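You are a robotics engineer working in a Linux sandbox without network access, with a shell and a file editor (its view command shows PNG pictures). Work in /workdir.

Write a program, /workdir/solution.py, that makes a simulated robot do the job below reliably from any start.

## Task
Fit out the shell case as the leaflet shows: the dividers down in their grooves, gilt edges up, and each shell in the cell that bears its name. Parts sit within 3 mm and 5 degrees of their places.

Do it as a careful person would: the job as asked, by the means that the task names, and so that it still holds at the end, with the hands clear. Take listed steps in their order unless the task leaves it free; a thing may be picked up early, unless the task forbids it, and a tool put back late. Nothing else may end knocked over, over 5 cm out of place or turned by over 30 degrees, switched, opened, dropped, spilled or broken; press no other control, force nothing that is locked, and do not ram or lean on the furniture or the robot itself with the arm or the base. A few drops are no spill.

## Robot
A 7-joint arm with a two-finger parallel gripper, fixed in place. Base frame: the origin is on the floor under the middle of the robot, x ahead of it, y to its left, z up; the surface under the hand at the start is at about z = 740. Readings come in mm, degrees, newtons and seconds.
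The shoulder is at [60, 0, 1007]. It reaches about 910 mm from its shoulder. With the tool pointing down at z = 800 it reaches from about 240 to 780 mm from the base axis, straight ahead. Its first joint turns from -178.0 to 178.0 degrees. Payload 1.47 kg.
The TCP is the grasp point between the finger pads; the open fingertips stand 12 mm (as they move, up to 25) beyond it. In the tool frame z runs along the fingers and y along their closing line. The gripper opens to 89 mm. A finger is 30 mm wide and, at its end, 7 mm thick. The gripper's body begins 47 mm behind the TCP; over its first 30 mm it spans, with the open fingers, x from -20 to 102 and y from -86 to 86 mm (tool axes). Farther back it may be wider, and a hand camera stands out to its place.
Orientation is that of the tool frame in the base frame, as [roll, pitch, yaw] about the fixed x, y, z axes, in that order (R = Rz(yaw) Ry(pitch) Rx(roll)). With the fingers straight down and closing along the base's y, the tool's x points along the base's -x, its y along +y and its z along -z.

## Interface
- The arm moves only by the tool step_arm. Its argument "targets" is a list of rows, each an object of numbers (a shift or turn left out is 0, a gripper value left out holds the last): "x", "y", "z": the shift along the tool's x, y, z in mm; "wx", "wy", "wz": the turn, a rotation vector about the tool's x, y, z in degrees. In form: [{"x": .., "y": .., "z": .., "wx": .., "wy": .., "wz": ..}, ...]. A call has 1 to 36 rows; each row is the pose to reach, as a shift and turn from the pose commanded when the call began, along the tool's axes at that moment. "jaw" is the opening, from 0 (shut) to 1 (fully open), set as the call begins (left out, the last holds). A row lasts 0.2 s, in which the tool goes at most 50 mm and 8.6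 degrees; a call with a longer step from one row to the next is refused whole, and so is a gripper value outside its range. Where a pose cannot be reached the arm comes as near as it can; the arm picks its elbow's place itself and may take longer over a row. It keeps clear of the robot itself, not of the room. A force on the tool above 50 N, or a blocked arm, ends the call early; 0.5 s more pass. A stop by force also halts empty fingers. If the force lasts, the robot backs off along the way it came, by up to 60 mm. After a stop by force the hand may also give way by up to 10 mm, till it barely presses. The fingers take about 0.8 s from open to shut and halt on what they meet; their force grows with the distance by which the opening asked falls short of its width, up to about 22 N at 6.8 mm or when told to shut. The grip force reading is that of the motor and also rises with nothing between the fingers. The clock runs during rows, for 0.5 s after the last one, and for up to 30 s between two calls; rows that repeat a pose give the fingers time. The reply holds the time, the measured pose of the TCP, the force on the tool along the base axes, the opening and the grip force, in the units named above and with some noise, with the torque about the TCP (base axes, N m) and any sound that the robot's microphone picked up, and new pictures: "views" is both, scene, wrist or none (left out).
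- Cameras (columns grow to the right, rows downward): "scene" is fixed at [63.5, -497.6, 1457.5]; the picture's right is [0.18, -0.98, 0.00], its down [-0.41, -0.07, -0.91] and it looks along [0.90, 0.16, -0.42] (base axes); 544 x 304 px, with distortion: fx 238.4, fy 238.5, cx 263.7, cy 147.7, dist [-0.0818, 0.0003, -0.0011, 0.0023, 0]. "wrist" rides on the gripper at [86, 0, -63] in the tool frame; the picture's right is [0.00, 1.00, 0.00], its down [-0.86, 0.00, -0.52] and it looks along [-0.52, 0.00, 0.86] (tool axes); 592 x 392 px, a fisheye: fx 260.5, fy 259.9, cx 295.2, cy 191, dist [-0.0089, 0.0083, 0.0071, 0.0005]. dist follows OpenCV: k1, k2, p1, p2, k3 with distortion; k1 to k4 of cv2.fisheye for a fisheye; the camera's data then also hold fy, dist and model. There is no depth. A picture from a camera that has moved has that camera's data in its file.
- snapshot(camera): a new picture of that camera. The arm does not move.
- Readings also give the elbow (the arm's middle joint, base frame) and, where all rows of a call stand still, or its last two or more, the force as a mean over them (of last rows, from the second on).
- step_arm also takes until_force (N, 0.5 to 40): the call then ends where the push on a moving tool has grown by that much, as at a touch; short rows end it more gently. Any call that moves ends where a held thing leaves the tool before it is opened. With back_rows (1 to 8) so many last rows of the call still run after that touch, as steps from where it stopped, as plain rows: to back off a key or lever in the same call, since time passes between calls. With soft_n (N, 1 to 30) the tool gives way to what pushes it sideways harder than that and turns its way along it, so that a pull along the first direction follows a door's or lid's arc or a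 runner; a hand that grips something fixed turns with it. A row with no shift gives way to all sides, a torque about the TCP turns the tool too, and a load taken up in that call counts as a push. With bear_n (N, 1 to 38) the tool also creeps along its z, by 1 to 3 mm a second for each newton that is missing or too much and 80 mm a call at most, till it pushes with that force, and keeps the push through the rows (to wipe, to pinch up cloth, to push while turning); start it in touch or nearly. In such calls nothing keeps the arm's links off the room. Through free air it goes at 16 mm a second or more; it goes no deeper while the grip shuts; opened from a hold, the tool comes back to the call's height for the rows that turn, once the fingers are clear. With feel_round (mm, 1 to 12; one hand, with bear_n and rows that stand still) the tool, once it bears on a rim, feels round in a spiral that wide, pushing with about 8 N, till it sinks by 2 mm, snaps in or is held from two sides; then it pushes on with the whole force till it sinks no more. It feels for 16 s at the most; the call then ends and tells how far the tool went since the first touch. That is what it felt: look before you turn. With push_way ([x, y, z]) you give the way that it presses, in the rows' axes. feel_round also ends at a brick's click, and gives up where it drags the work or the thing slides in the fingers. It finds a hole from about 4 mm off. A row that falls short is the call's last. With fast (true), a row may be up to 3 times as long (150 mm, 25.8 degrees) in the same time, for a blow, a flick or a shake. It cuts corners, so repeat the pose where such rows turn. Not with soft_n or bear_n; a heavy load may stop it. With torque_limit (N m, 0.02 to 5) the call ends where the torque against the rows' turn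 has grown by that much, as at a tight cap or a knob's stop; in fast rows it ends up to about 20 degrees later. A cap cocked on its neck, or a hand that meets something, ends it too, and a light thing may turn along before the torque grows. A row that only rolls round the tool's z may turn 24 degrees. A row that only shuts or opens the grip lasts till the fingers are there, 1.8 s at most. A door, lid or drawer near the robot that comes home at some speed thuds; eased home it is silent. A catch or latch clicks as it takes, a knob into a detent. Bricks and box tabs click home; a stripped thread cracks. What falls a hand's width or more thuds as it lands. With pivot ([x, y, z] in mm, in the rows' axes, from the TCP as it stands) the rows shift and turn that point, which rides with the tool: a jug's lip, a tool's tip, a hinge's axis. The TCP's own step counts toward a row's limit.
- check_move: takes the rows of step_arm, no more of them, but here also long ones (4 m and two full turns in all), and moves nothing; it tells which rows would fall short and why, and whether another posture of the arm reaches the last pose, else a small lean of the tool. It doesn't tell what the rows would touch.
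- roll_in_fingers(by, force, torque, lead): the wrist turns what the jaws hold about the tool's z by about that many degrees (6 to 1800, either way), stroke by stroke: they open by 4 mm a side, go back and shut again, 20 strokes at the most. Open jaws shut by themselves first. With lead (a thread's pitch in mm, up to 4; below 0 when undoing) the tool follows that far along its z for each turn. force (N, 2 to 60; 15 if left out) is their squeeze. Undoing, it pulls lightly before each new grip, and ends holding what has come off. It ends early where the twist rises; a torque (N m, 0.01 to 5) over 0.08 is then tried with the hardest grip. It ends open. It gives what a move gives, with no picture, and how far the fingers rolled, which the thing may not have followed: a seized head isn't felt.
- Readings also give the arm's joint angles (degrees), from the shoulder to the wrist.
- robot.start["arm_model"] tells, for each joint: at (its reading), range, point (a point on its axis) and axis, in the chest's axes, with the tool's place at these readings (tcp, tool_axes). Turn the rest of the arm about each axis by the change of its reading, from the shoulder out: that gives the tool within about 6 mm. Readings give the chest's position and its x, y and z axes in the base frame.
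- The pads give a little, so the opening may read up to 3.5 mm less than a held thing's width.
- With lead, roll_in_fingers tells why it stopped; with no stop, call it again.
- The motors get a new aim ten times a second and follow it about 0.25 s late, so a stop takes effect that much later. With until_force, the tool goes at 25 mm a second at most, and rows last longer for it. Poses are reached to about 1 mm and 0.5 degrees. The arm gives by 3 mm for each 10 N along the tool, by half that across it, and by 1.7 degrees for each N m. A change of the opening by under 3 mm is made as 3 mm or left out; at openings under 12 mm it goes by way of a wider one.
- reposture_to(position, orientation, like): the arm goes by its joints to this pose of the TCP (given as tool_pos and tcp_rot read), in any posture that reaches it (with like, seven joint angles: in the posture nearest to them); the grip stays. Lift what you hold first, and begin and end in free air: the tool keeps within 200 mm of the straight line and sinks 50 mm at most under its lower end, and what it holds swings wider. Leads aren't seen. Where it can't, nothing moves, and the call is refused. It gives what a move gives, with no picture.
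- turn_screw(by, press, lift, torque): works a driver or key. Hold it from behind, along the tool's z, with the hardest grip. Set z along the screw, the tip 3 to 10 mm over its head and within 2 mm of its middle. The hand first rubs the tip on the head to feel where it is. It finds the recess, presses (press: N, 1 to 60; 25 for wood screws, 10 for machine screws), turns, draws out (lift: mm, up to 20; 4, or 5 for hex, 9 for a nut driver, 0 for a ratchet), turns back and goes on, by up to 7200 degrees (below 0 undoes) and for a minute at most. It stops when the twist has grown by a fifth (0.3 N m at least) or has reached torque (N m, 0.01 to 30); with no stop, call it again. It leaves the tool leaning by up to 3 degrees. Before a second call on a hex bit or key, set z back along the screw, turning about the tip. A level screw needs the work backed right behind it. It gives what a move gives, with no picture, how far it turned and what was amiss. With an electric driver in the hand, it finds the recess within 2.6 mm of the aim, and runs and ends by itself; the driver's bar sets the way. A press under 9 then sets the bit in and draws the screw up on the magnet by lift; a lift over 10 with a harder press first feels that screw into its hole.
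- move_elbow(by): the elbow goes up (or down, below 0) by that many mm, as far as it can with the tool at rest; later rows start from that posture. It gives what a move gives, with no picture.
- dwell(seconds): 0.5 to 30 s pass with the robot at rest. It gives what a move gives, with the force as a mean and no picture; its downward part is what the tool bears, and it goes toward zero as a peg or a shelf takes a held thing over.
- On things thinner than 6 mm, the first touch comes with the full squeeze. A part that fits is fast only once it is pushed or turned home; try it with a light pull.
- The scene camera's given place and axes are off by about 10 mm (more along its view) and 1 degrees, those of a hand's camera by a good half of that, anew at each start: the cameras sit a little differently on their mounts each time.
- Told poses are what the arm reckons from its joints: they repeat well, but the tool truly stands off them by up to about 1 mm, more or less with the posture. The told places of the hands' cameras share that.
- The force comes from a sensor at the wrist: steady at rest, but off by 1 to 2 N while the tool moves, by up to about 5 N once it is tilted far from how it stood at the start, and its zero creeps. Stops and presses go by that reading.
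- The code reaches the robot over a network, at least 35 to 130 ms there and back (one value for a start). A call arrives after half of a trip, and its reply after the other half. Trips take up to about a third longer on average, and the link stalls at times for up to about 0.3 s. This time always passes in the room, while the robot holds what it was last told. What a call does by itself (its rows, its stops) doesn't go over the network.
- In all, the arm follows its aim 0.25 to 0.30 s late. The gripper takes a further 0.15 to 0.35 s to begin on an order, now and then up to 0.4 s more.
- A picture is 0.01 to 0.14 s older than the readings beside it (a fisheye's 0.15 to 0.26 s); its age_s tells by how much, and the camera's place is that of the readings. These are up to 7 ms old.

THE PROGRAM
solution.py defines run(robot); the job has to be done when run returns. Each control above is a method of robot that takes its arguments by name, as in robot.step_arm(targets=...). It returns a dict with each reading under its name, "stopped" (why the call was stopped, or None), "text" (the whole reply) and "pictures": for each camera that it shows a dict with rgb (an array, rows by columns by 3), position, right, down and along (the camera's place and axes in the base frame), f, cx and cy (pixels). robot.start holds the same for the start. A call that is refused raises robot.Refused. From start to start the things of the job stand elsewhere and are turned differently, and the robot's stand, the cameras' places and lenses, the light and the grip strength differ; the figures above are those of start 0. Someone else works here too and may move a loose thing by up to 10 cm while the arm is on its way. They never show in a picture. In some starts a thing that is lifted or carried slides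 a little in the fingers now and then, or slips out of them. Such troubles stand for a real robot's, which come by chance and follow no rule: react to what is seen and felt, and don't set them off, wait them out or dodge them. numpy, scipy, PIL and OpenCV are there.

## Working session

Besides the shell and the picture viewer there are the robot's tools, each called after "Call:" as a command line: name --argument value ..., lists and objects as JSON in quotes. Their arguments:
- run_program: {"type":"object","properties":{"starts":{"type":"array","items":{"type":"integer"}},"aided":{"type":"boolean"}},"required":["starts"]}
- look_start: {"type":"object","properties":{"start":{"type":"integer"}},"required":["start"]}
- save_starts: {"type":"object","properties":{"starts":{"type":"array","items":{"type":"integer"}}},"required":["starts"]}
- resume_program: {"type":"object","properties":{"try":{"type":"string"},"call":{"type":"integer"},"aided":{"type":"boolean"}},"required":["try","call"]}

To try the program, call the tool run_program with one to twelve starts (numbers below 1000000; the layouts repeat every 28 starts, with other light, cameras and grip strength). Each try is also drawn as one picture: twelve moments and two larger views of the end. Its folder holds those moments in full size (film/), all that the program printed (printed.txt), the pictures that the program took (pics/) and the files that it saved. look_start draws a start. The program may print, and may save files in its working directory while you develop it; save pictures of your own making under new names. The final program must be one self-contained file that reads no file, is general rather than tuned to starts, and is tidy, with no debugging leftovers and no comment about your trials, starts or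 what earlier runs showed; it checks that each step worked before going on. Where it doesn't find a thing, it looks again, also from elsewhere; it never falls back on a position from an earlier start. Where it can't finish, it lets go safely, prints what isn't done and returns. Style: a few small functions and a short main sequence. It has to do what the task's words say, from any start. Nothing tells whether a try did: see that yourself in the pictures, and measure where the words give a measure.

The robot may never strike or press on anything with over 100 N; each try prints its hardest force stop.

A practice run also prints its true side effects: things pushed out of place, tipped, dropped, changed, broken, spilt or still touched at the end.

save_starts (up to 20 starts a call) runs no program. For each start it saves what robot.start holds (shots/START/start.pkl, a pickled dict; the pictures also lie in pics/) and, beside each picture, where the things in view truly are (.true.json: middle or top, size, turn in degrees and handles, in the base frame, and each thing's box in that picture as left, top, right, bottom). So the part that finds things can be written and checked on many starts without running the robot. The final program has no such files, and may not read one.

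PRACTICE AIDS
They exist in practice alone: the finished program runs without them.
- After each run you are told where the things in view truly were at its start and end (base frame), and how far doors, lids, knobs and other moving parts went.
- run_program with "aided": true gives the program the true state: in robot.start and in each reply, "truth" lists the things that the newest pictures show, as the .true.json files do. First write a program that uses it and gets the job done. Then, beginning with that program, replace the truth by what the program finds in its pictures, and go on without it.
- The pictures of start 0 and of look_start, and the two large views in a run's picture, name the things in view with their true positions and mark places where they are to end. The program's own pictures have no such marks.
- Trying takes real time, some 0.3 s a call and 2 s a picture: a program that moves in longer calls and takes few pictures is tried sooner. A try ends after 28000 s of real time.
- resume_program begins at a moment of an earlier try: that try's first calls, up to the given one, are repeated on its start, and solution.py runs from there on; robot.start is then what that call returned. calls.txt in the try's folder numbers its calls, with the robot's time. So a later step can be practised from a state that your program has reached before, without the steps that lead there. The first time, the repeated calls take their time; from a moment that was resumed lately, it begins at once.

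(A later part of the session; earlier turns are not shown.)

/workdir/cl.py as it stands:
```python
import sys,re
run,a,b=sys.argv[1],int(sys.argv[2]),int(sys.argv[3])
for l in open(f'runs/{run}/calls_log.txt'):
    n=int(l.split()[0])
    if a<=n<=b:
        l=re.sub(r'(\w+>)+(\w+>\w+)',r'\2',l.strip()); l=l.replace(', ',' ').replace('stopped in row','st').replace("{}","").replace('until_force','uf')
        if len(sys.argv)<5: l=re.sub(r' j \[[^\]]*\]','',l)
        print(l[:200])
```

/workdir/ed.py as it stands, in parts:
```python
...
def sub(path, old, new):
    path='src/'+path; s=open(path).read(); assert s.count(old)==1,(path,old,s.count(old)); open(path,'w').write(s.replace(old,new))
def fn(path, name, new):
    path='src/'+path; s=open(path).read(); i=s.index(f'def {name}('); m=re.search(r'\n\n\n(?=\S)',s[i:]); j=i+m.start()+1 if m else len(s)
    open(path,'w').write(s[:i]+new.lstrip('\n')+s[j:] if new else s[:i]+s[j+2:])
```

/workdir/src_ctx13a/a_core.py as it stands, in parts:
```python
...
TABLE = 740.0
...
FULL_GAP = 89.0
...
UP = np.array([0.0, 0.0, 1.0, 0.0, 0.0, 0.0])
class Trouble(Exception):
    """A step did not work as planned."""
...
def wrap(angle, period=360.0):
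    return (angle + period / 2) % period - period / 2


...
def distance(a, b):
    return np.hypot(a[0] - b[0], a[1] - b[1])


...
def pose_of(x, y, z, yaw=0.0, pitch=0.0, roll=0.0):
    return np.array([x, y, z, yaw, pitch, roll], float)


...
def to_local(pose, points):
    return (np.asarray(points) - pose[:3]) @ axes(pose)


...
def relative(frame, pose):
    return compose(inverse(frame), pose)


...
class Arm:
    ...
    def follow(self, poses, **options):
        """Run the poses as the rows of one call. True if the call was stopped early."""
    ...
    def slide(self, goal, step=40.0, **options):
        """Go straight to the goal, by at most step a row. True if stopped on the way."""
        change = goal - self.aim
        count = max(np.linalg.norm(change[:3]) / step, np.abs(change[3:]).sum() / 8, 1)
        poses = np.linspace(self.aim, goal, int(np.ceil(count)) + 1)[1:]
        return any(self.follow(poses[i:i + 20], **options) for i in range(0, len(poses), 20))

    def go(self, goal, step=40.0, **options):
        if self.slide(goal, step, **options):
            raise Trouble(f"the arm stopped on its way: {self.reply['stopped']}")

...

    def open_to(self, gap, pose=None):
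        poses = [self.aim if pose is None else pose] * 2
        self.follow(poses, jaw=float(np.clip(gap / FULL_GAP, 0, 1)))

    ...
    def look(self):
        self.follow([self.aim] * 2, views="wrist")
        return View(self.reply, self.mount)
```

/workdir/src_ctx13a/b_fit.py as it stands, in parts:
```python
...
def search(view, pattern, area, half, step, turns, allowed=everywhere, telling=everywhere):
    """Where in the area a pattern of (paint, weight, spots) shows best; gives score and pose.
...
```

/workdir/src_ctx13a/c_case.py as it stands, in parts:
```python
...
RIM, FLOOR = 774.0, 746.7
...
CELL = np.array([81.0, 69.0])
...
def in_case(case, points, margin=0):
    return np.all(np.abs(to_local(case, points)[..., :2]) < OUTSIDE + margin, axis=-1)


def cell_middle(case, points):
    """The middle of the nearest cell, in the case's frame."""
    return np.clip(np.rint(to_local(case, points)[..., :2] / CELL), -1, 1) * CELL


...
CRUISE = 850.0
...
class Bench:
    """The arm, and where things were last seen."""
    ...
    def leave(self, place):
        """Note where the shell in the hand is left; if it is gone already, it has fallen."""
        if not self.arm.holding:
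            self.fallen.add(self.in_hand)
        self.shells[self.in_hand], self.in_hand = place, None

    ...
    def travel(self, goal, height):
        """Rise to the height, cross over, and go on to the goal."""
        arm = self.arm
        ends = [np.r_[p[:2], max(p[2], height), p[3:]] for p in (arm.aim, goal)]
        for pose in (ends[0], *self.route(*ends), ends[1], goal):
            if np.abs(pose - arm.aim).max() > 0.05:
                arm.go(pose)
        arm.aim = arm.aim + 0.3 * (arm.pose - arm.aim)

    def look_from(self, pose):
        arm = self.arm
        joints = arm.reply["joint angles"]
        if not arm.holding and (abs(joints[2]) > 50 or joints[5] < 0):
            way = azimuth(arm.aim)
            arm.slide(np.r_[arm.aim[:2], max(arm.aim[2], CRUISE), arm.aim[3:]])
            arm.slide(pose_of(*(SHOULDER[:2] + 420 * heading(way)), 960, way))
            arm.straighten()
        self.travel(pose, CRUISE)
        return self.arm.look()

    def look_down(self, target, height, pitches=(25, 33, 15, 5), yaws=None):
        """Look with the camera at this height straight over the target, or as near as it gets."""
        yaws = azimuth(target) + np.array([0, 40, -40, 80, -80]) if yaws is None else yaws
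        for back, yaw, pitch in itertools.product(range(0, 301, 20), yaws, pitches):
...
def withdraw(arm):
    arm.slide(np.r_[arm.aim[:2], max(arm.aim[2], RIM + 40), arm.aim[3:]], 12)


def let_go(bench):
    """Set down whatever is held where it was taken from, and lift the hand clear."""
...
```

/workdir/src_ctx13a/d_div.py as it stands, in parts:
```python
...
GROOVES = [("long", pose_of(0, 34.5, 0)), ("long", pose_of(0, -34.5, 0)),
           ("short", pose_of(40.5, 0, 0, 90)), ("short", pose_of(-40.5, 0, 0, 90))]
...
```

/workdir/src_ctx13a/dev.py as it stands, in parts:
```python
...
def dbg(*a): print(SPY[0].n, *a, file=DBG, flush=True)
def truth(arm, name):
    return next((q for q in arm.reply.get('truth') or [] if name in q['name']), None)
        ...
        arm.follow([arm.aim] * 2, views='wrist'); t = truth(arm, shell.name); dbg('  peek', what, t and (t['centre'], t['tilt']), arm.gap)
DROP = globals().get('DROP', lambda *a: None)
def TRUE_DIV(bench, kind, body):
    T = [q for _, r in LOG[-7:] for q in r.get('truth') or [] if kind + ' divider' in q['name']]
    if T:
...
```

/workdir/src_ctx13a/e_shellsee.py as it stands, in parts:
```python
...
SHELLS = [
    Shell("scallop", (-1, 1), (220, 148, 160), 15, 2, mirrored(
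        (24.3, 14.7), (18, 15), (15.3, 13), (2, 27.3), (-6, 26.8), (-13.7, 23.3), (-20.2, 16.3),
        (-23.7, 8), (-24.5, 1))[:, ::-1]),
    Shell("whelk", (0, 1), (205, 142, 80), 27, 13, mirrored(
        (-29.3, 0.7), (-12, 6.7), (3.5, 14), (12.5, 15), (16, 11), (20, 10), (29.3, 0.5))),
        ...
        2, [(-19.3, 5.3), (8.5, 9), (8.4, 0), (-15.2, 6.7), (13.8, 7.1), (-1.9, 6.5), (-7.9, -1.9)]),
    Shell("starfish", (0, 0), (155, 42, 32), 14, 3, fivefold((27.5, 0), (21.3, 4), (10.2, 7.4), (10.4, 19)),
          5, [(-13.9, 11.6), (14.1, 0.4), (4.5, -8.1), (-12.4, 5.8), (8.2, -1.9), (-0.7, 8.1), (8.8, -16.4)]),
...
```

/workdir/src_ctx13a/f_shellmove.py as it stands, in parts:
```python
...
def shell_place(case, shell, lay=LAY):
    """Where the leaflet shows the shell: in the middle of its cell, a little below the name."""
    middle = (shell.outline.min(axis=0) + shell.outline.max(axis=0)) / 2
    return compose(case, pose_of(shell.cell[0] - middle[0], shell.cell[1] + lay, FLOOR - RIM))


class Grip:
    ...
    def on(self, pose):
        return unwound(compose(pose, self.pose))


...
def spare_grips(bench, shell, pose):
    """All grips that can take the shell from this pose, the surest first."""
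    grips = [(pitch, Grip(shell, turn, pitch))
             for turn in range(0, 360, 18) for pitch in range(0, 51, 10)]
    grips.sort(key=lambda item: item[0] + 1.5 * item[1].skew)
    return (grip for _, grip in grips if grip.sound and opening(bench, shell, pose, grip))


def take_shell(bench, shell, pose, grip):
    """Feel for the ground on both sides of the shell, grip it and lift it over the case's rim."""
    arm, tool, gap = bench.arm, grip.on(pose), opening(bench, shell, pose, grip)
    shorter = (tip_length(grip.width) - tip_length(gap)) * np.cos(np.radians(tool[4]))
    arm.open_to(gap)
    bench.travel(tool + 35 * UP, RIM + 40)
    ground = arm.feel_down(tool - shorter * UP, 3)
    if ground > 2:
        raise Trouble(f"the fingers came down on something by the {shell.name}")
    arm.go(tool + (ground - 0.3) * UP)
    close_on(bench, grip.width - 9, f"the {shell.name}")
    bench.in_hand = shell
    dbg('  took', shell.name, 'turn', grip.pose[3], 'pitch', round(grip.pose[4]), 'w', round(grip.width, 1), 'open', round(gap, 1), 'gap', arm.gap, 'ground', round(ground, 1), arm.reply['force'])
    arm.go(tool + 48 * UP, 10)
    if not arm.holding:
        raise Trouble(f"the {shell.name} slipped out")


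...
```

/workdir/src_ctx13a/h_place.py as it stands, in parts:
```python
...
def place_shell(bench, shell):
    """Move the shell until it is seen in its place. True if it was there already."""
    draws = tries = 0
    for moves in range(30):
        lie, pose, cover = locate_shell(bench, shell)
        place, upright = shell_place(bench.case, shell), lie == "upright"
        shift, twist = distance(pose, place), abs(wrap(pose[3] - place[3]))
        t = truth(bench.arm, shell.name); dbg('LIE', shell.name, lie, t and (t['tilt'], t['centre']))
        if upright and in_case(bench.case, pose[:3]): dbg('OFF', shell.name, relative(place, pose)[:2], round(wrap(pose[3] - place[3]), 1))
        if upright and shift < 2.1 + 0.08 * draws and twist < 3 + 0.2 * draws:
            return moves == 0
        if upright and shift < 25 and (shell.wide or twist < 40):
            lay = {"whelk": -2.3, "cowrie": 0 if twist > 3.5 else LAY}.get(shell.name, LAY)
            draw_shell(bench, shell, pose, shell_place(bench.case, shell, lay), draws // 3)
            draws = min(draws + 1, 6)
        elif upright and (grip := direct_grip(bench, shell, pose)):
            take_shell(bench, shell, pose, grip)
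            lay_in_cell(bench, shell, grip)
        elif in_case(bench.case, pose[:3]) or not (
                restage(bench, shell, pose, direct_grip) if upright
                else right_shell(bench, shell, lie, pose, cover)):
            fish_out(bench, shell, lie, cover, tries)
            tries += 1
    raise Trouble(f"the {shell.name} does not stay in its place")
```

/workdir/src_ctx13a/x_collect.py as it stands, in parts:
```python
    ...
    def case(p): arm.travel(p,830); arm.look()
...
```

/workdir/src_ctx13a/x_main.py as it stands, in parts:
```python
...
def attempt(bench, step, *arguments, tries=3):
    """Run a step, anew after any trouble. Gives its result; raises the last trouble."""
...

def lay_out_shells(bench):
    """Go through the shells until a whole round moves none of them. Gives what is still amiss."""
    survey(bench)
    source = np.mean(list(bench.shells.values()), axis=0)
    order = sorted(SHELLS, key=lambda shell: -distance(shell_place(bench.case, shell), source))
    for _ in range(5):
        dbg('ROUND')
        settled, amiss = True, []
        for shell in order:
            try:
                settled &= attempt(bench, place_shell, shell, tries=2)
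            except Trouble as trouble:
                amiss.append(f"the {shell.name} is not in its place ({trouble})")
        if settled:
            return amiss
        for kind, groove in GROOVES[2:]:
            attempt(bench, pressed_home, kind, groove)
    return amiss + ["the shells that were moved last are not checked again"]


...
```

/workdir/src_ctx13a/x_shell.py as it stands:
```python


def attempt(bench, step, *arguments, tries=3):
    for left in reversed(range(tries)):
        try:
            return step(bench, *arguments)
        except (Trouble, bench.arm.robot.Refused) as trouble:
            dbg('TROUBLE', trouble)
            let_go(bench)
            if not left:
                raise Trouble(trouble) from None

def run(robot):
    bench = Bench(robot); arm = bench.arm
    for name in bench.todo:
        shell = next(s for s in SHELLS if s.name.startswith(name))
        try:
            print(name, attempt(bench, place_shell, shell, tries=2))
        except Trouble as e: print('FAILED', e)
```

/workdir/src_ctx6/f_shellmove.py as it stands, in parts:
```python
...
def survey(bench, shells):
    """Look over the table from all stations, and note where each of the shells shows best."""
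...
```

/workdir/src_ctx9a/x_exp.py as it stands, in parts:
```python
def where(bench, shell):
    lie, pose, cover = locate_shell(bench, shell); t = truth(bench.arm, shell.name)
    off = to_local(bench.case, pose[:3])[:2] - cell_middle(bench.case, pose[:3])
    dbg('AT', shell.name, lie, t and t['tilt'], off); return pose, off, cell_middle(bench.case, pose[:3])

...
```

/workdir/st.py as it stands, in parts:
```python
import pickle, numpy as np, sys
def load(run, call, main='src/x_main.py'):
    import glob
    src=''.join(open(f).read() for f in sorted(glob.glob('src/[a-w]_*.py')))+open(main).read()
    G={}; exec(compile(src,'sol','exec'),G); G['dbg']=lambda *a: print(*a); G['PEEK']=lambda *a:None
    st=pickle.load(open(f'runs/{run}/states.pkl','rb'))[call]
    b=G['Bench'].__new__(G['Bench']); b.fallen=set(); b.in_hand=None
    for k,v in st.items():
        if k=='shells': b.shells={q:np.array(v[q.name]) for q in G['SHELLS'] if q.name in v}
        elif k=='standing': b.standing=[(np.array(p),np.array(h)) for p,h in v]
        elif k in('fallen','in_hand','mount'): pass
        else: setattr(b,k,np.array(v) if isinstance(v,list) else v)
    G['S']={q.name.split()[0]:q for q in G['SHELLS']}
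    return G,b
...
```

```bash
cd /workdir && python - <<'E'
from ed import *
sub('f_shellmove.py','arm.go(tool + (ground - 0.3) * UP)','arm.go(tool + (ground - (1 if tool[4] > 5 else 0.3)) * UP)')
sub('e_shellsee.py','(155, 42, 32), 14, 3, fivefold','(155, 42, 32), 14, 2.5, fivefold')
sub('f_shellmove.py','grips.sort(key=lambda item: item[0] + 1.5 * item[1].skew)','grips.sort(key=lambda item: item[0] + 1.5 * item[1].skew + np.random.random())')
sub('a_core.py','''    def open_to(self, gap, pose=None):''','''    def take_stock(self):
        """In free air, bring the aim in line with the pose; small differences are partly noise."""
        error = self.pose - self.aim
        self.aim = self.aim + error * np.where(np.abs(error) > 1.8, 1, 0.3)

    def open_to(self, gap, pose=None):''')
sub('c_case.py','''        arm.aim = arm.aim + 0.3 * (arm.pose - arm.aim)
''','''        arm.take_stock()
''')
sub('c_case.py','''    arm.slide(np.r_[arm.aim[:2], max(arm.aim[2], RIM + 40), arm.aim[3:]], 12)
''','''    arm.slide(np.r_[arm.aim[:2], max(arm.aim[2], RIM + 40), arm.aim[3:]], 12)
    arm.take_stock()
''')
sub('c_case.py','''        self.travel(pose, CRUISE)
        return self.arm.look()''','''        try:
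            self.travel(pose, CRUISE)
        except Trouble:
            if arm.reply["stopped"]:
                raise
        return arm.look()''')
fn('x_main.py','lay_out_shells','''def lay_out_shells(bench):
    """Go through the shells until a whole round finds them all in place. Gives what is amiss."""
    survey(bench)
    source = np.mean(list(bench.shells.values()), axis=0)
    order = sorted(SHELLS, key=lambda shell: -distance(shell_place(bench.case, shell), source))
    for _ in range(6):
        dbg('ROUND')
        settled, amiss = True, []
        for shell in order:
            try:
                settled &= attempt(bench, place_shell, shell, tries=2)
            except Trouble as trouble:
                amiss.append(f"the {shell.name} is not in its place ({trouble})")
        if settled and not amiss:
            return []
        for kind, groove in GROOVES[2:] * (not settled):
            attempt(bench, pressed_home, kind, groove)
    return amiss or ["the shells that were moved last are not checked again"]
''')
E
python res.py src/x_shell.py 059_start348 362 "st['todo']=('starfish',)"; python cl.py 059_start348 358 366
```

```text
358 611.3 look_from>travel [443.7 134.6 850.5 169.1 -0.3 0.0] e [-0.2 0.1 0.5 -0.0] F [0.0 -0.5 -0.2] [0.06 0.02 0.0] g 88.8 0.1 
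359 615.9 look_from>travel [384.1 113.7 849.7 26.5 14.3 -0.3] e [0.2 0.2 -0.3 0.1] F [0.0 -0.1 -0.4] [0.04 0.0 0.01] g 88.8 0.0 
360 616.8 look_from>travel [380.8 112.3 849.9 19.5 15.1 -0.3] e [-0.1 -0.1 -0.1 0.2] F [0.4 -0.2 -0.3] [0.02 0.07 0.02] g 88.8 0.0 
361 617.6 look_from>travel [380.2 112.4 826.6 19.6 14.9 -0.3] e [-0.7 -0.0 -0.3 0.3] F [0.1 -0.1 -0.9] [0.01 -0.01 0.01] g 88.8 0.0 
362 618.7 look_from>look [380.5 112.4 827.0 19.6 15.0 -0.3] e [-0.2 -0.0 0.2 0.2] F [0.3 -0.2 -0.5] [0.03 0.05 0.02] g 88.8 0.2 
363 620.0 locate_shell>open_to [380.4 112.4 827.0 19.6 15.0 -0.3] e [-0.3 -0.0 0.2 0.2] F [0.5 -0.2 -0.7] [0.03 0.06 0.02] g 88.8 0.1 {'jaw': 1.0}
364 620.8 look_from>travel [380.8 112.6 850.4 19.5 15.0 -0.1] e [0.1 0.2 0.4 0.1] F [0.5 -0.6 -0.7] [0.09 0.06 0.03] g 88.8 0.0 
365 621.9 look_from>travel [379.0 58.9 849.9 29.7 17.7 0.2] e [-0.5 0.1 -0.1 0.0] F [-0.1 -0.2 -0.6] [0.03 -0.01 0.0] g 88.8 0.1 
366 623.5 look_from>travel [317.4 -72.5 849.9 50.1 22.8 -0.1] e [0.1 0.3 -0.1 -0.1] F [0.1 0.0 -0.8] [0.02 0.01 0.0] g 88.8 0.0 
```

Call:
resume_program --try "059_start348" --call 362 --aided true

```text
start 348: the program ran to its end; ended at 721 s after 66 calls; force stops 0; side effects: none; picture: runs/060_start348/film.png
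truly, at the start (base frame, mm): shell case middle [516.0, 120.0, 757.0], turned -101.0 degrees; long divider middle [509.0, 491.0, 760.0], turned -19.0 degrees; long divider middle [494.0, 445.0, 760.0], turned -19.0 degrees; short divider middle [478.0, 400.0, 760.0], turned -19.0 degrees; short divider middle [463.0, 355.0, 760.0], turned -19.0 degrees; small scallop shell middle [689.0, -206.0, 747.0], turned 5.0 degrees; small whelk shell middle [685.0, -118.0, 753.0], turned 67.0 degrees; small cockle shell middle [729.0, 197.0, 750.0], turned -122.0 degrees; small cowrie shell middle [512.0, -206.0, 750.0], turned -150.0 degrees; small red starfish middle [270.0, -81.0, 747.0], turned -163.0 degrees; small moon snail shell middle [715.0, 27.0, 750.0], turned 154.0 degrees; small turret shell middle [366.0, -239.0, 749.0], turned -156.0 degrees; small urchin shell middle [484.0, -117.0, 751.0], turned 105.0 degrees; small olive shell middle [591.0, -120.0, 750.0], turned -97.0 degrees; divider block middle [486.0, 423.0, 747.0], turned -19.0 degrees
truly, at the end (base frame, mm): shell case middle [516.0, 120.0, 757.0], turned -101.0 degrees; long divider middle [550.0, 114.0, 760.0], turned 79.0 degrees; long divider middle [482.0, 127.0, 760.0], turned 79.0 degrees; short divider middle [508.0, 80.0, 760.0], turned -11.0 degrees; short divider middle [524.0, 160.0, 760.0], turned 169.0 degrees; small scallop shell middle [595.0, 188.0, 753.0], turned -100.0 degrees; small whelk shell middle [685.0, -118.0, 753.0], turned 67.0 degrees; small cockle shell middle [729.0, 197.0, 750.0], turned -122.0 degrees; small cowrie shell middle [528.0, 200.0, 756.0], turned -101.0 degrees; small red starfish middle [512.0, 120.0, 753.0], turned -101.0 degrees; small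 moon snail shell middle [715.0, 27.0, 750.0], turned 154.0 degrees; small turret shell middle [459.0, 213.0, 755.0], turned -101.0 degrees; small urchin shell middle [444.0, 134.0, 757.0], turned -101.0 degrees; small olive shell middle [591.0, -120.0, 750.0], turned -97.0 degrees; divider block middle [486.0, 423.0, 747.0], turned -19.0 degrees
starfish False
```

```bash
cd /workdir && cat runs/060_start348/dbg.txt | grep -v "see\|LIE"; python cl.py 059_start350 430 440 | grep "locate_shell>open_to"
```

```text
21   took starfish turn 36.0 pitch 10 w 52.3 open 62.3 gap 54.1 ground 0.1 [0.1, -0.2, 2.5]
39   took starfish turn 90.0 pitch 0 w 49.7 open 59.7 gap 49.9 ground 0.0 [-0.1, -0.4, 2.4]
45   laid drop 19.7 met 0.3 [0.2, 0.1, -0.4] 49.9
52 OFF starfish [5.5 1.8] 0.1
56   draw turn 108 gap 35.3 52.3 h 8.4 [-0.1  0.2  0.2] 35.2 0
57   unload -1.9 1.0
58   unload -1.8 0.7
59   unload -0.8 1.1
66 OFF starfish [1.2 0.1] 0.1
434 749.0 locate_shell>open_to [545.4 132.8 826.5 15.3 15.1 -0.0] e [-0.4 0.1 -0.3 0.0] F [0.7 0.7 0.5] [-0.1 0.12 -0.01] g 88.7 0.1 {'jaw': 1.0}
```

```bash
cd /workdir && cat src/x_drop.py src/x_dropdiv.py; grep -h "LOST" runs/0{27,32,36,39,41,52,59}_start*/dbg.txt | grep -v "come_free\|draw_shell\|close_on" | grep "shell\|lay_in_cell\|restage\|lift_out" | cut -c1-150
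```

```text
def run(robot):
    bench = Bench(robot); arm = bench.arm
    get_bearings(bench)
    for index in range(4): attempt_div(bench, index)
    bench.divided = True; survey(bench); dbg('SURVEYED')
    rng = np.random.default_rng(int(abs(bench.case[0] * 100)))
    for k in rng.permutation(9)[:7]:
        shell = SHELLS[k]
        try:
            pose = locate_shell(bench, shell)[0].pose
            grip = direct_grip(bench, shell, pose) or next(spare_grips(bench, shell, pose))
            take_shell(bench, shell, pose, grip)
            spot = compose(bench.case, pose_of(*rng.uniform(-1, 1, 2) * (INSIDE - 5), 0))
            way = unit(spot[:3] * [1, 1, 0] - pose[:3] * [1, 1, 0])
            goal = unwound(pose_of(*spot[:2], arm.aim[2], azimuth(spot) + rng.uniform(-90, 90)))
            w = np.r_[way, 0, 0, 0]
            bench.travel(goal - 25 * w, 0)
            arm.follow([goal + d * w for d in (10, 45, 70)], jaw=min(1, (arm.gap + 12) / FULL_GAP))
            bench.in_hand = None; bench.fallen.add(shell); bench.shells[shell] = spot
            arm.open_to(FULL_GAP); bench.look_down(spot, 200); t = truth(arm, shell.name)
            if t:
                p = np.array(t['centre'], float); loc = to_local(bench.case, p)
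                dbg('DROP', shell.name, 'cell', cell_middle(bench.case, p) / CELL, 'off', loc[:2] - cell_middle(bench.case, p), 'z', round(p[2] - FLOOR), 'yaw', round(wrap(t['yaw'] - bench.case[3])), 'tilt', t['tilt'])
        except Trouble as e:
            dbg('TROUBLE', e); let_go(bench)
    find_case(bench)
def attempt_div(bench, index):
    for _ in range(3):
        try: return fit_divider(bench, index)
        except Trouble as e: dbg('TROUBLE', e); let_go(bench)


def attempt(bench, step, *arguments, tries=3):
    """Run a step, anew after any trouble. Gives its result; raises the last trouble."""
    for left in reversed(range(tries)):
        try:
            return step(bench, *arguments)
        except (Trouble, bench.arm.robot.Refused) as trouble:
            dbg('TROUBLE', trouble)
            let_go(bench)
            if not left:
                raise Trouble(trouble) from None



DROPPED = set()
def DROP(bench, kind, groove, grip):
    key = tuple(groove)
    if key in DROPPED: return
    DROPPED.add(key); arm = bench.arm
    rng = np.random.default_rng(int(abs(bench.case[0] * 100)) + len(DROPPED))
    goal = seating_pose(bench, kind, groove, grip) + 45 * UP
    part = rng.uniform(0, 1)
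    start = arm.aim.copy()
    way = goal - start; step = 30 / np.linalg.norm(way[:3]); step = min(step, 7 / (np.abs(way[3:]).sum() + 1))
    bench.travel(start + max(part - step, 0) * way, 0)
    arm.follow([start + min(max(part - step, 0) + k * step, 1) * way for k in (1, 2, 3)], jaw=0.25)
    dbg('DROPPED', kind, round(part, 2))
    raise Trouble('dropped')
def run(robot):
    bench = Bench(robot); arm = bench.arm
    get_bearings(bench)
    try:
        for index in range(4): attempt(bench, fit_divider, index, tries=7); dbg('SEATED', index)
    except Trouble as e: print('FAILED', e)
411 LOST 662.5 place_shell>lay_in_cell>travel [491.3 153.1 812.7 -74.3  10.3   0. ] gap 44.8
1400 LOST 2274.8 place_shell>lay_in_cell>travel [665.6 384.9 811.6  -0.7   9.9  -0.1] gap 44.8
496 LOST 789.3 attempt>place_shell>take_shell [625.9  51.  811.6  41.1   0.1   0. ] gap 28.8
310 LOST 483.2 place_shell>lay_in_cell>travel [534.6 272.5 814.   70.4  -0.2  -0. ] gap 21.6
458 LOST 729.1 attempt>place_shell>take_shell [269.5 -78.7 783.7 106.8   9.9  -0.2] gap 38.0
472 LOST 750.4 attempt>place_shell>take_shell [269.8 -77.8 776.5 105.    9.6  -0.1] gap 40.8
647 LOST 1013.0 attempt>place_shell>take_shell [269.7 -77.6 781.4 104.2   9.8  -0.2] gap 40.0
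661 LOST 1035.3 attempt>place_shell>take_shell [270.7 -77.6 783.4 101.4   9.8  -0.2] gap 41.2
300 LOST 485.1 attempt>place_shell>lay_in_cell [601.  236.5 815.3 -89.6  10.   -0.1] gap 21.2
291 LOST 470.0 place_shell>lay_in_cell>travel [544.5  39.9 810.2 -36.6   0.1  -0.1] gap 46.4
504 LOST 803.9 place_shell>lay_in_cell>travel [419.5 -51.3 812.5 -60.2   0.2   0.1] gap 33.9
727 LOST 1324.9 fish_out>lift_out>withdraw [668.  304.  811.3 -11.6  -0.2  -0.2] gap 0.0
802 LOST 1469.9 fish_out>lift_out>withdraw [670.4 303.2 807.1  -1.6  -0.1   0. ] gap 4.0
878 LOST 1613.7 fish_out>lift_out>withdraw [672.3 301.8 812.9  -1.5  -0.3   0.1] gap 3.6
951 LOST 1754.1 fish_out>lift_out>open_to [673.6 301.6 795.2  -1.4   0.5  -0. ] gap 6.0
1028 LOST 1906.2 fish_out>lift_out>withdraw [670.7 302.8 812.    8.3  -0.2  -0.1] gap 4.0
1103 LOST 2052.1 fish_out>lift_out>withdraw [678.5 303.  810.1  -1.5   0.2  -0.2] gap 4.0
1177 LOST 2195.3 fish_out>lift_out>open_to [673.7 304.1 795.4  -1.5   0.5   0.4] gap 0.0
1252 LOST 2341.2 fish_out>lift_out>open_to [673.3 303.5 795.3   8.6   0.3  -0. ] gap 4.0
1328 LOST 2487.2 fish_out>lift_out>withdraw [677.4 302.4 813.5  -1.9  -0.    0.1] gap 4.0
1702 LOST 3128.4 fish_out>lift_out>withdraw [670.7 303.5 808.2  -1.8   0.3  -0.1] gap 4.0
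1776 LOST 3274.2 fish_out>lift_out>open_to [672.2 304.  795.4   8.3   0.6  -0.1] gap 4.0
2004 LOST 3717.0 fish_out>lift_out>withdraw [669.2 303.2 813.    8.3  -0.    0. ] gap 0.0
2079 LOST 3862.2 fish_out>lift_out>withdraw [668.4 303.4 812.3   8.2  -0.   -0.1] gap 0.0
2193 LOST 4088.5 fish_out>lift_out>open_to [677.1 304.  795.9  -1.7   0.4   0.3] gap 0.0
2269 LOST 4237.2 fish_out>lift_out>withdraw [670.2 304.  810.5  -1.6  -0.1   0.1] gap 3.6
2343 LOST 4383.4 fish_out>lift_out>open_to [671.7 303.9 795.5   8.2   0.5   0.1] gap 4.0
2419 LOST 4534.3 fish_out>lift_out>withdraw [670.7 305.  808.   -1.5   0.1   0.1] gap 3.6
2484 LOST 4659.7 fish_out>lift_out>open_to [678.9 304.  795.4  -1.6   0.3   0.3] gap 4.0
2551 LOST 4786.6 fish_out>lift_out>withdraw [671.2 300.2 812.6   8.4  -0.2  -0.2] gap 0.0
2626 LOST 4929.2 fish_out>lift_out>open_to [678.2 304.7 795.7  -1.8   0.4   0. ] gap 3.2
342 LOST 564.4 place_shell>lay_in_cell>travel [ 677.9 -162.7  810.9  -56.8    0.2   -0.1] gap 44.8
310 LOST 517.1 place_shell>restage>take_shell [833.3  26.  795.9  29.6  19.7   0.2] gap 21.3
357 LOST 592.0 place_shell>lay_in_cell>travel [655.4 201.7 815.2   2.6  10.1  -0.3] gap 32.8
359 LOST 607.0 place_shell>lay_in_cell>travel [653.6 364.9 811.7  -7.6   9.8   0.2] gap 43.3
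575 LOST 962.7 place_shell>lay_in_cell>travel [492.7 257.  812.7 179.7  -0.   -0.1] gap 29.6
384 LOST 651.4 place_shell>restage>take_shell [ 261.6  -82.9  788.4 -163.    10.1    0.1] gap 39.2
581 LOST 970.6 place_shell>restage>take_shell [ 264.9  -87.6  788.9 -161.4    9.8    0.3] gap 38.1
479 LOST 819.4 restage>set_down>feel_down [ 646.5 -107.2  806.6   22.6   20.2    0.1] gap 43.6
263 LOST 434.8 place_shell>lay_in_cell>travel [467.3 169.6 810.6  13.    0.2   0.2] gap 43.3
```

```bash
cd /workdir && python - <<'E'
from ed import *
sub('f_shellmove.py','''    arm = bench.arm
    for _ in range(2):
        bench.travel(grip.on(shell_place''','''    arm = bench.arm
    DROP_SHELL(bench, shell, grip)
    for _ in range(2):
        bench.travel(grip.on(shell_place''')
sub('dev.py',"DROP = globals().get('DROP', lambda *a: None)","DROP = globals().get('DROP', lambda *a: None)\nDROP_SHELL = globals().get('DROP_SHELL', lambda *a: None)\nMOVES = globals().get('MOVES', 30)")
sub('h_place.py','for moves in range(30):','for moves in range(MOVES):')
E
cat > src/x_dropshell.py <<'E'


def attempt(bench, step, *arguments, tries=3):
    for left in reversed(range(tries)):
        try:
            return step(bench, *arguments)
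        except Exception as trouble:
            dbg('TROUBLE', trouble if isinstance(trouble, Trouble) else 'CRASH ' + traceback.format_exc())
            let_go(bench)
            if not left or 'does not stay' in str(trouble):
                raise Trouble(trouble) from None

MOVES = 14
DROPPED = set()
def DROP_SHELL(bench, shell, grip):
    if shell in DROPPED: return
    DROPPED.add(shell); arm = bench.arm
    rng = np.random.default_rng(int(abs(bench.case[0] * 100)) + len(DROPPED))
    goal = grip.on(shell_place(bench.case, shell)) + 42 * UP
    start = arm.aim.copy(); way = goal - start; n = np.linalg.norm(way[:3])
    parts = [t for t in np.linspace(0, 1, 100) if in_case(bench.case, (start + t * way)[:3], 10)]
    part = rng.uniform(parts[0], 1.05)
    step = min(30 / n, 7 / (np.abs(way[3:]).sum() + 1))
    first = min(max(part - 2 * step, 0), 1)
    bench.travel(start + first * way, 0)
    arm.follow([start + min(first + k * step, 1) * way for k in (1, 2, 3, 4)], jaw=min(1, (arm.gap + 10) / FULL_GAP))
    arm.open_to(FULL_GAP); here = arm.aim.copy()
    bench.leave(pose_of(*here[:2], TABLE)); bench.look_down(here, 220); t = truth(arm, shell.name)
    if t:
        p = np.array(t['centre'], float); loc = to_local(bench.case, p)
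        dbg('DROP', shell.name, 'in' if in_case(bench.case, p) else 'out', 'cell', cell_middle(bench.case, p) / CELL, 'off', loc[:2] - cell_middle(bench.case, p), 'z', round(p[2] - FLOOR), 'yaw', round(wrap(t['yaw'] - bench.case[3])), 'tilt', t['tilt'])
    else: dbg('DROP', shell.name, 'unseen')
    raise Trouble('dropped')

def run(robot):
    bench = Bench(robot); arm = bench.arm
    attempt(bench, get_bearings)
    for index in range(4): attempt(bench, fit_divider, index, tries=6)
    bench.divided = True; survey(bench); dbg('SURVEYED')
    source = np.mean(list(bench.shells.values()), axis=0)
    for shell in sorted(SHELLS, key=lambda shell: -distance(shell_place(bench.case, shell), source)):
        try:
            attempt(bench, place_shell, shell, tries=4); ok = 'ok'
        except Trouble as e: ok = 'FAILED ' + str(e)
        t = truth(arm, shell.name); c = truth(arm, 'shell case')
        dbg('RESULT', shell.name, ok, t and (t['tilt'], relative(shell_place(bench.case, shell), pose_of(*t['centre'], t['yaw']))[:2], round(wrap(t['yaw'] - bench.case[3]))))
E
cat > drops.py <<'E'
import sys,glob,re,collections
tot=collections.Counter()
for d in sorted(glob.glob(f'runs/{sys.argv[1]}_start*'),key=lambda d:int(d.split('start')[1])):
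    acts='';drop=None
    for l in open(d+'/dbg.txt'):
        w=l.split()
        if len(w)<2: continue
        if w[1]=='DROP': drop=l.strip(); acts=''
        elif w[1]=='LIE': acts+=' '+{'upright':'U','back':'B','askew':'A'}[[x for x in w if x in('upright','back','askew')][0]]+(re.search(r'\((\d+)',l)[1] if '(' in l else '?')
        elif w[1] in('snatch',): acts+='s'+('+' if 'True' in l else '-')
        elif w[1] in('rake','draw','took','roll','stand','laid','push','tip'): acts+={'rake':'k','draw':'d','took':'t','roll':'r','stand':'T','laid':'L','push':'p','tip':'i'}[w[1]]
        elif w[1]=='TROUBLE' and 'dropped' not in l: acts+='!'+('CRASH' if 'CRASH' in l else '')
        elif w[1]=='RESULT':
            ok='FAILED' not in l; tot[ok]+=1
            if not ok or len(sys.argv)>2 or len(acts)>45: print(d[14:],re.sub(r' +',' ',drop or '').replace('DROP ','').replace('.',''),'|',acts,'|',re.sub(r'.*(ok|FAILED)',r'\1',l.strip()).replace('array','')[:70])
            drop=None
print(tot)
E
./build.sh src/x_dropshell.py
```

```text
(no output)
```

Call:
run_program --starts '[0,1,6,7,10,11,12,13]' --aided true

```text
start 0: the program ran to its end; ended at 2475 s after 1568 calls; force stops 0; side effects: none; picture: runs/061_start0/film.png
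truly, at the start (base frame, mm): shell case middle [447.0, 204.0, 757.0], turned 93.0 degrees; long divider middle [521.0, 558.0, 760.0], turned -1.0 degrees; long divider middle [520.0, 510.0, 760.0], turned -1.0 degrees; short divider middle [520.0, 462.0, 760.0], turned -1.0 degrees; short divider middle [519.0, 414.0, 760.0], turned -1.0 degrees; small scallop shell middle [843.0, -110.0, 747.0], turned -37.0 degrees; small whelk shell middle [611.0, -14.0, 753.0], turned 163.0 degrees; small cockle shell middle [741.0, 58.0, 750.0], turned 2.0 degrees; small cowrie shell middle [509.0, -132.0, 750.0], turned -141.0 degrees; small red starfish middle [691.0, 239.0, 747.0], turned -73.0 degrees; small moon snail shell middle [670.0, -237.0, 750.0], turned 87.0 degrees; small turret shell middle [395.0, -1.0, 749.0], turned 177.0 degrees; small urchin shell middle [503.0, -210.0, 751.0], turned -119.0 degrees; small olive shell middle [399.0, -79.0, 750.0], turned 17.0 degrees; divider block middle [520.0, 486.0, 747.0], turned -1.0 degrees
truly, at the end (base frame, mm): shell case middle [447.0, 204.0, 757.0], turned 93.0 degrees; long divider middle [413.0, 202.0, 760.0], turned 93.0 degrees; long divider middle [481.0, 206.0, 760.0], turned 93.0 degrees; short divider middle [445.0, 244.0, 760.0], turned -177.0 degrees; short divider middle [450.0, 164.0, 760.0], turned 3.0 degrees; small scallop shell middle [381.0, 120.0, 753.0], turned 67.0 degrees; small whelk shell middle [382.0, 201.0, 759.0], turned 94.0 degrees; small cockle shell middle [378.0, 282.0, 756.0], turned 93.0 degrees; small cowrie shell middle [455.0, 124.0, 756.0], turned 93.0 degrees; small red starfish middle [607.0, 177.0, 746.0], turned 159.0 degrees; small moon snail shell middle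 [447.0, 285.0, 756.0], turned 93.0 degrees; small turret shell middle [524.0, 128.0, 752.0], turned 93.0 degrees; small urchin shell middle [520.0, 209.0, 757.0], turned 93.0 degrees; small olive shell middle [371.0, -311.0, 751.0], turned 63.0 degrees; divider block middle [520.0, 486.0, 747.0], turned -1.0 degrees

start 1: the program ran to its end; ended at 2841 s after 1762 calls; force stops 0; side effects: none; picture: runs/061_start1/film.png
truly, at the start (base frame, mm): shell case middle [568.0, 157.0, 757.0], turned 173.0 degrees; long divider middle [578.0, 493.0, 760.0], turned 4.0 degrees; long divider middle [582.0, 445.0, 760.0], turned 4.0 degrees; short divider middle [586.0, 397.0, 760.0], turned 4.0 degrees; short divider middle [589.0, 349.0, 760.0], turned 4.0 degrees; small scallop shell middle [540.0, -251.0, 747.0], turned -96.0 degrees; small whelk shell middle [715.0, -43.0, 753.0], turned 41.0 degrees; small cockle shell middle [380.0, -157.0, 750.0], turned -125.0 degrees; small cowrie shell middle [316.0, -18.0, 750.0], turned 74.0 degrees; small red starfish middle [756.0, 55.0, 747.0], turned 7.0 degrees; small moon snail shell middle [637.0, -19.0, 750.0], turned 155.0 degrees; small turret shell middle [642.0, -120.0, 749.0], turned 61.0 degrees; small urchin shell middle [319.0, 72.0, 751.0], turned 147.0 degrees; small olive shell middle [444.0, -80.0, 750.0], turned -148.0 degrees
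truly, at the end (base frame, mm): shell case middle [567.0, 158.0, 757.0], turned 173.0 degrees; long divider middle [563.0, 123.0, 760.0], turned -8.0 degrees; long divider middle [571.0, 192.0, 760.0], turned -7.0 degrees; short divider middle [527.0, 163.0, 760.0], turned 83.0 degrees; short divider middle [607.0, 153.0, 760.0], turned 83.0 degrees; small scallop shell middle [641.0, 83.0, 753.0], turned 173.0 degrees; small whelk shell middle [486.0, -25.0, 750.0], turned -127.0 degrees; small cockle shell middle [478.0, 104.0, 756.0], turned 172.0 degrees; small cowrie shell middle [647.0, 151.0, 756.0], turned 173.0 degrees; small red starfish middle [569.0, 159.0, 753.0], turned 172.0 degrees; small moon snail shell middle [488.0, 173.0, 756.0], turned 172.0 degrees; small turret shell middle [658.0, 220.0, 755.0], turned 172.0 degrees; small urchin shell middle [577.0, 229.0, 757.0], turned 173.0 degrees; small olive shell middle [371.0, 312.0, 750.0], turned 152.0 degrees; shell case leaflet middle [906.0, 158.0, 873.0], turned -87.0 degrees

start 6: the program ran to its end; ended at 2990 s after 1804 calls; force stops 0; side effects: none; picture: runs/061_start6/film.png
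truly, at the start (base frame, mm): shell case middle [596.0, 209.0, 757.0], turned -89.0 degrees; long divider middle [503.0, 546.0, 760.0], turned 8.0 degrees; long divider middle [509.0, 498.0, 760.0], turned 8.0 degrees; short divider middle [516.0, 451.0, 760.0], turned 8.0 degrees; short divider middle [523.0, 403.0, 760.0], turned 8.0 degrees; small scallop shell middle [746.0, -13.0, 747.0], turned 5.0 degrees; small whelk shell middle [493.0, -15.0, 753.0], turned -108.0 degrees; small cockle shell middle [642.0, 0.0, 750.0], turned 114.0 degrees; small cowrie shell middle [547.0, -190.0, 750.0], turned -142.0 degrees; small red starfish middle [769.0, 229.0, 747.0], turned 125.0 degrees; small moon snail shell middle [590.0, -109.0, 750.0], turned -139.0 degrees; small turret shell middle [566.0, -18.0, 749.0], turned 78.0 degrees; small urchin shell middle [413.0, -128.0, 751.0], turned 166.0 degrees; small olive shell middle [670.0, -238.0, 750.0], turned -139.0 degrees; divider block middle [513.0, 474.0, 747.0], turned 8.0 degrees
truly, at the end (base frame, mm): shell case middle [596.0, 209.0, 757.0], turned -89.0 degrees; long divider middle [631.0, 210.0, 760.0], turned 91.0 degrees; long divider middle [561.0, 209.0, 760.0], turned 91.0 degrees; short divider middle [597.0, 169.0, 760.0], turned 1.0 degrees; short divider middle [595.0, 250.0, 760.0], turned -179.0 degrees; small scallop shell middle [663.0, 213.0, 753.0], turned 127.0 degrees; small whelk shell middle [549.0, -13.0, 753.0], turned -124.0 degrees; small cockle shell middle [662.0, 130.0, 756.0], turned -88.0 degrees; small cowrie shell middle [589.0, 290.0, 756.0], turned -89.0 degrees; small red starfish middle [594.0, 210.0, 753.0], turned -89.0 degrees; small moon snail shell middle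 [595.0, 128.0, 756.0], turned -89.0 degrees; small turret shell middle [317.0, 356.0, 746.0], turned -53.0 degrees; small urchin shell middle [523.0, 208.0, 757.0], turned -89.0 degrees; small olive shell middle [459.0, -186.0, 749.0], turned 99.0 degrees; divider block middle [513.0, 474.0, 747.0], turned 8.0 degrees; shell case leaflet middle [933.0, 129.0, 873.0], turned -90.0 degrees

start 7: the program ran to its end; ended at 3537 s after 2180 calls; force stops 1, the hardest at 50 N; side effects: none; picture: runs/061_start7/film.png
truly, at the start (base frame, mm): shell case middle [605.0, 0.0, 757.0], turned -90.0 degrees; long divider middle [553.0, 331.0, 760.0], turned 8.0 degrees; long divider middle [560.0, 283.0, 760.0], turned 8.0 degrees; short divider middle [567.0, 236.0, 760.0], turned 8.0 degrees; short divider middle [574.0, 188.0, 760.0], turned 8.0 degrees; small scallop shell middle [830.0, -319.0, 747.0], turned -6.0 degrees; small whelk shell middle [630.0, -299.0, 753.0], turned 5.0 degrees; small cockle shell middle [795.0, -186.0, 750.0], turned 119.0 degrees; small cowrie shell middle [399.0, -282.0, 750.0], turned -137.0 degrees; small red starfish middle [679.0, -204.0, 747.0], turned 78.0 degrees; small moon snail shell middle [759.0, -388.0, 750.0], turned -11.0 degrees; small turret shell middle [425.0, -83.0, 749.0], turned -41.0 degrees; small urchin shell middle [562.0, -360.0, 751.0], turned -156.0 degrees; small olive shell middle [772.0, -87.0, 750.0], turned -34.0 degrees
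truly, at the end (base frame, mm): shell case middle [615.0, 2.0, 757.0], turned -90.0 degrees; long divider middle [649.0, 2.0, 760.0], turned 90.0 degrees; long divider middle [580.0, 2.0, 760.0], turned 90.0 degrees; short divider middle [616.0, -38.0, 760.0], turned 1.0 degrees; short divider middle [615.0, 43.0, 760.0], turned 0.0 degrees; small scallop shell middle [830.0, -319.0, 747.0], turned -6.0 degrees; small whelk shell middle [399.0, -278.0, 750.0], turned -103.0 degrees; small cockle shell middle [680.0, -79.0, 756.0], turned -90.0 degrees; small cowrie shell middle [611.0, 83.0, 756.0], turned -89.0 degrees; small red starfish middle [608.0, -81.0, 753.0], turned -153.0 degrees; small moon snail shell middle [563.0, -182.0, 750.0], turned 152.0 degrees; small turret shell middle [541.0, 83.0, 755.0], turned -89.0 degrees; small urchin shell middle [544.0, 2.0, 757.0], turned -90.0 degrees; small olive shell middle [542.0, -81.0, 756.0], turned -90.0 degrees; shell case leaflet middle [955.0, -54.0, 873.0], turned -91.0 degrees; divider block middle [563.0, 260.0, 747.0], turned 8.0 degrees

start 10: the program ran to its end; ended at 2210 s after 1356 calls; force stops 0; side effects: none; picture: runs/061_start10/film.png
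truly, at the start (base frame, mm): shell case middle [555.0, 250.0, 757.0], turned -90.0 degrees; long divider middle [474.0, 612.0, 760.0], turned -6.0 degrees; long divider middle [469.0, 565.0, 760.0], turned -6.0 degrees; short divider middle [464.0, 517.0, 760.0], turned -6.0 degrees; short divider middle [458.0, 469.0, 760.0], turned -6.0 degrees; small scallop shell middle [624.0, -9.0, 747.0], turned -47.0 degrees; small whelk shell middle [505.0, 68.0, 753.0], turned -92.0 degrees; small cockle shell middle [422.0, -198.0, 750.0], turned -83.0 degrees; small cowrie shell middle [432.0, -58.0, 750.0], turned 138.0 degrees; small red starfish middle [733.0, 108.0, 747.0], turned 36.0 degrees; small moon snail shell middle [744.0, -14.0, 750.0], turned 153.0 degrees; small turret shell middle [583.0, -188.0, 749.0], turned 42.0 degrees; small urchin shell middle [306.0, 148.0, 751.0], turned 96.0 degrees; small olive shell middle [492.0, -155.0, 750.0], turned -11.0 degrees
truly, at the end (base frame, mm): shell case middle [557.0, 255.0, 757.0], turned -89.0 degrees; long divider middle [591.0, 255.0, 760.0], turned 91.0 degrees; long divider middle [522.0, 254.0, 760.0], turned 91.0 degrees; short divider middle [558.0, 215.0, 760.0], turned 1.0 degrees; short divider middle [556.0, 295.0, 760.0], turned 1.0 degrees; small scallop shell middle [621.0, 338.0, 753.0], turned -88.0 degrees; small whelk shell middle [579.0, 41.0, 750.0], turned -160.0 degrees; small cockle shell middle [546.0, 72.0, 749.0], turned 44.0 degrees; small cowrie shell middle [486.0, 104.0, 750.0], turned 170.0 degrees; small red starfish middle [423.0, 286.0, 747.0], turned -35.0 degrees; small moon snail shell middle [554.0, 173.0, 756.0], turned -89.0 degrees; small turret shell middle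 [483.0, 333.0, 752.0], turned -88.0 degrees; small urchin shell middle [483.0, 253.0, 757.0], turned -89.0 degrees; small olive shell middle [486.0, 172.0, 756.0], turned -90.0 degrees; divider block middle [466.0, 541.0, 747.0], turned -7.0 degrees

start 11: the program ran to its end; ended at 2731 s after 1724 calls; force stops 0; side effects: none; picture: runs/061_start11/film.png
truly, at the start (base frame, mm): shell case middle [552.0, 139.0, 757.0], turned -89.0 degrees; long divider middle [538.0, 483.0, 760.0], turned -12.0 degrees; long divider middle [528.0, 436.0, 760.0], turned -12.0 degrees; short divider middle [519.0, 389.0, 760.0], turned -12.0 degrees; short divider middle [509.0, 342.0, 760.0], turned -12.0 degrees; small scallop shell middle [403.0, -186.0, 747.0], turned -81.0 degrees; small whelk shell middle [744.0, 248.0, 753.0], turned -128.0 degrees; small cockle shell middle [724.0, 37.0, 750.0], turned -146.0 degrees; small cowrie shell middle [517.0, -72.0, 750.0], turned 28.0 degrees; small red starfish middle [623.0, -137.0, 747.0], turned -140.0 degrees; small moon snail shell middle [593.0, -254.0, 750.0], turned 92.0 degrees; small turret shell middle [739.0, -38.0, 749.0], turned 13.0 degrees; small urchin shell middle [744.0, -134.0, 751.0], turned 132.0 degrees; small olive shell middle [375.0, 177.0, 750.0], turned 15.0 degrees; divider block middle [523.0, 413.0, 747.0], turned -12.0 degrees
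truly, at the end (base frame, mm): shell case middle [552.0, 139.0, 757.0], turned -89.0 degrees; long divider middle [586.0, 140.0, 760.0], turned 91.0 degrees; long divider middle [517.0, 139.0, 760.0], turned 91.0 degrees; short divider middle [553.0, 99.0, 760.0], turned 1.0 degrees; short divider middle [551.0, 180.0, 760.0], turned 1.0 degrees; small scallop shell middle [542.0, 153.0, 753.0], turned -119.0 degrees; small whelk shell middle [618.0, 141.0, 759.0], turned -89.0 degrees; small cockle shell middle [618.0, 60.0, 756.0], turned -89.0 degrees; small cowrie shell middle [546.0, 220.0, 756.0], turned -89.0 degrees; small red starfish middle [560.0, 134.0, 761.0], turned -110.0 degrees; small moon snail shell middle [548.0, 58.0, 756.0], turned -90.0 degrees; small turret shell middle [476.0, 219.0, 755.0], turned -89.0 degrees; small urchin shell middle [479.0, 138.0, 757.0], turned -88.0 degrees; small olive shell middle [481.0, 56.0, 756.0], turned -89.0 degrees; shell case leaflet middle [896.0, 168.0, 873.0], turned -88.0 degrees; divider block middle [523.0, 413.0, 747.0], turned -12.0 degrees

start 12: the program ran to its end; ended at 3317 s after 1946 calls; force stops 0; side effects: none; picture: runs/061_start12/film.png
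truly, at the start (base frame, mm): shell case middle [516.0, 120.0, 757.0], turned -101.0 degrees; long divider middle [509.0, 491.0, 760.0], turned -19.0 degrees; long divider middle [494.0, 446.0, 760.0], turned -19.0 degrees; short divider middle [478.0, 400.0, 760.0], turned -19.0 degrees; short divider middle [463.0, 355.0, 760.0], turned -19.0 degrees; small scallop shell middle [689.0, -206.0, 747.0], turned 5.0 degrees; small whelk shell middle [685.0, -118.0, 753.0], turned 67.0 degrees; small cockle shell middle [729.0, 197.0, 750.0], turned -122.0 degrees; small cowrie shell middle [512.0, -206.0, 750.0], turned -150.0 degrees; small red starfish middle [270.0, -81.0, 747.0], turned -163.0 degrees; small moon snail shell middle [715.0, 27.0, 750.0], turned 154.0 degrees; small turret shell middle [366.0, -239.0, 749.0], turned -156.0 degrees; small urchin shell middle [484.0, -117.0, 751.0], turned 105.0 degrees; small olive shell middle [591.0, -120.0, 750.0], turned -97.0 degrees; divider block middle [486.0, 423.0, 747.0], turned -19.0 degrees
truly, at the end (base frame, mm): shell case middle [515.0, 121.0, 757.0], turned -101.0 degrees; long divider middle [549.0, 114.0, 760.0], turned 79.0 degrees; long divider middle [480.0, 128.0, 760.0], turned 79.0 degrees; short divider middle [507.0, 82.0, 760.0], turned -11.0 degrees; short divider middle [522.0, 161.0, 760.0], turned 169.0 degrees; small scallop shell middle [625.0, -203.0, 747.0], turned 174.0 degrees; small whelk shell middle [578.0, 110.0, 759.0], turned -81.0 degrees; small cockle shell middle [562.0, 30.0, 756.0], turned -101.0 degrees; small cowrie shell middle [527.0, 201.0, 756.0], turned -102.0 degrees; small red starfish middle [511.0, 121.0, 753.0], turned -100.0 degrees; small moon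 snail shell middle [714.0, 0.0, 750.0], turned 117.0 degrees; small turret shell middle [448.0, -279.0, 746.0], turned -140.0 degrees; small urchin shell middle [443.0, 135.0, 757.0], turned -101.0 degrees; small olive shell middle [428.0, 56.0, 756.0], turned -100.0 degrees; divider block middle [486.0, 423.0, 747.0], turned -19.0 degrees; shell case leaflet middle [905.0, 167.0, 873.0], turned -93.0 degrees

start 13: the program ran to its end; ended at 3095 s after 1870 calls; force stops 0; side effects: none; picture: runs/061_start13/film.png
truly, at the start (base frame, mm): shell case middle [463.0, 261.0, 757.0], turned 180.0 degrees; long divider middle [483.0, 593.0, 760.0], turned 26.0 degrees; long divider middle [504.0, 550.0, 760.0], turned 26.0 degrees; short divider middle [525.0, 507.0, 760.0], turned 26.0 degrees; short divider middle [547.0, 464.0, 760.0], turned 26.0 degrees; small scallop shell middle [730.0, -56.0, 747.0], turned -25.0 degrees; small whelk shell middle [702.0, 372.0, 753.0], turned -48.0 degrees; small cockle shell middle [647.0, -150.0, 750.0], turned 111.0 degrees; small cowrie shell middle [395.0, 54.0, 750.0], turned 9.0 degrees; small red starfish middle [614.0, 47.0, 747.0], turned -92.0 degrees; small moon snail shell middle [735.0, 91.0, 750.0], turned 23.0 degrees; small turret shell middle [515.0, -78.0, 749.0], turned -161.0 degrees; small urchin shell middle [502.0, -152.0, 751.0], turned 68.0 degrees; small olive shell middle [529.0, 31.0, 750.0], turned -123.0 degrees
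truly, at the end (base frame, mm): shell case middle [463.0, 261.0, 757.0], turned 179.0 degrees; long divider middle [462.0, 227.0, 760.0], turned 179.0 degrees; long divider middle [463.0, 296.0, 760.0], turned -1.0 degrees; short divider middle [422.0, 262.0, 760.0], turned 89.0 degrees; short divider middle [503.0, 261.0, 760.0], turned 89.0 degrees; small scallop shell middle [542.0, 195.0, 753.0], turned 179.0 degrees; small whelk shell middle [656.0, 48.0, 750.0], turned 86.0 degrees; small cockle shell middle [380.0, 199.0, 756.0], turned 179.0 degrees; small cowrie shell middle [485.0, 205.0, 762.0], turned -127.0 degrees; small red starfish middle [496.0, 86.0, 747.0], turned -160.0 degrees; small moon snail shell middle [382.0, 267.0, 756.0], turned 179.0 degrees; small turret shell middle [544.0, 333.0, 755.0], turned 180.0 degrees; small urchin shell middle [463.0, 335.0, 757.0], turned 180.0 degrees; small olive shell middle [381.0, 335.0, 756.0], turned -180.0 degrees; divider block middle [515.0, 528.0, 747.0], turned 26.0 degrees
```

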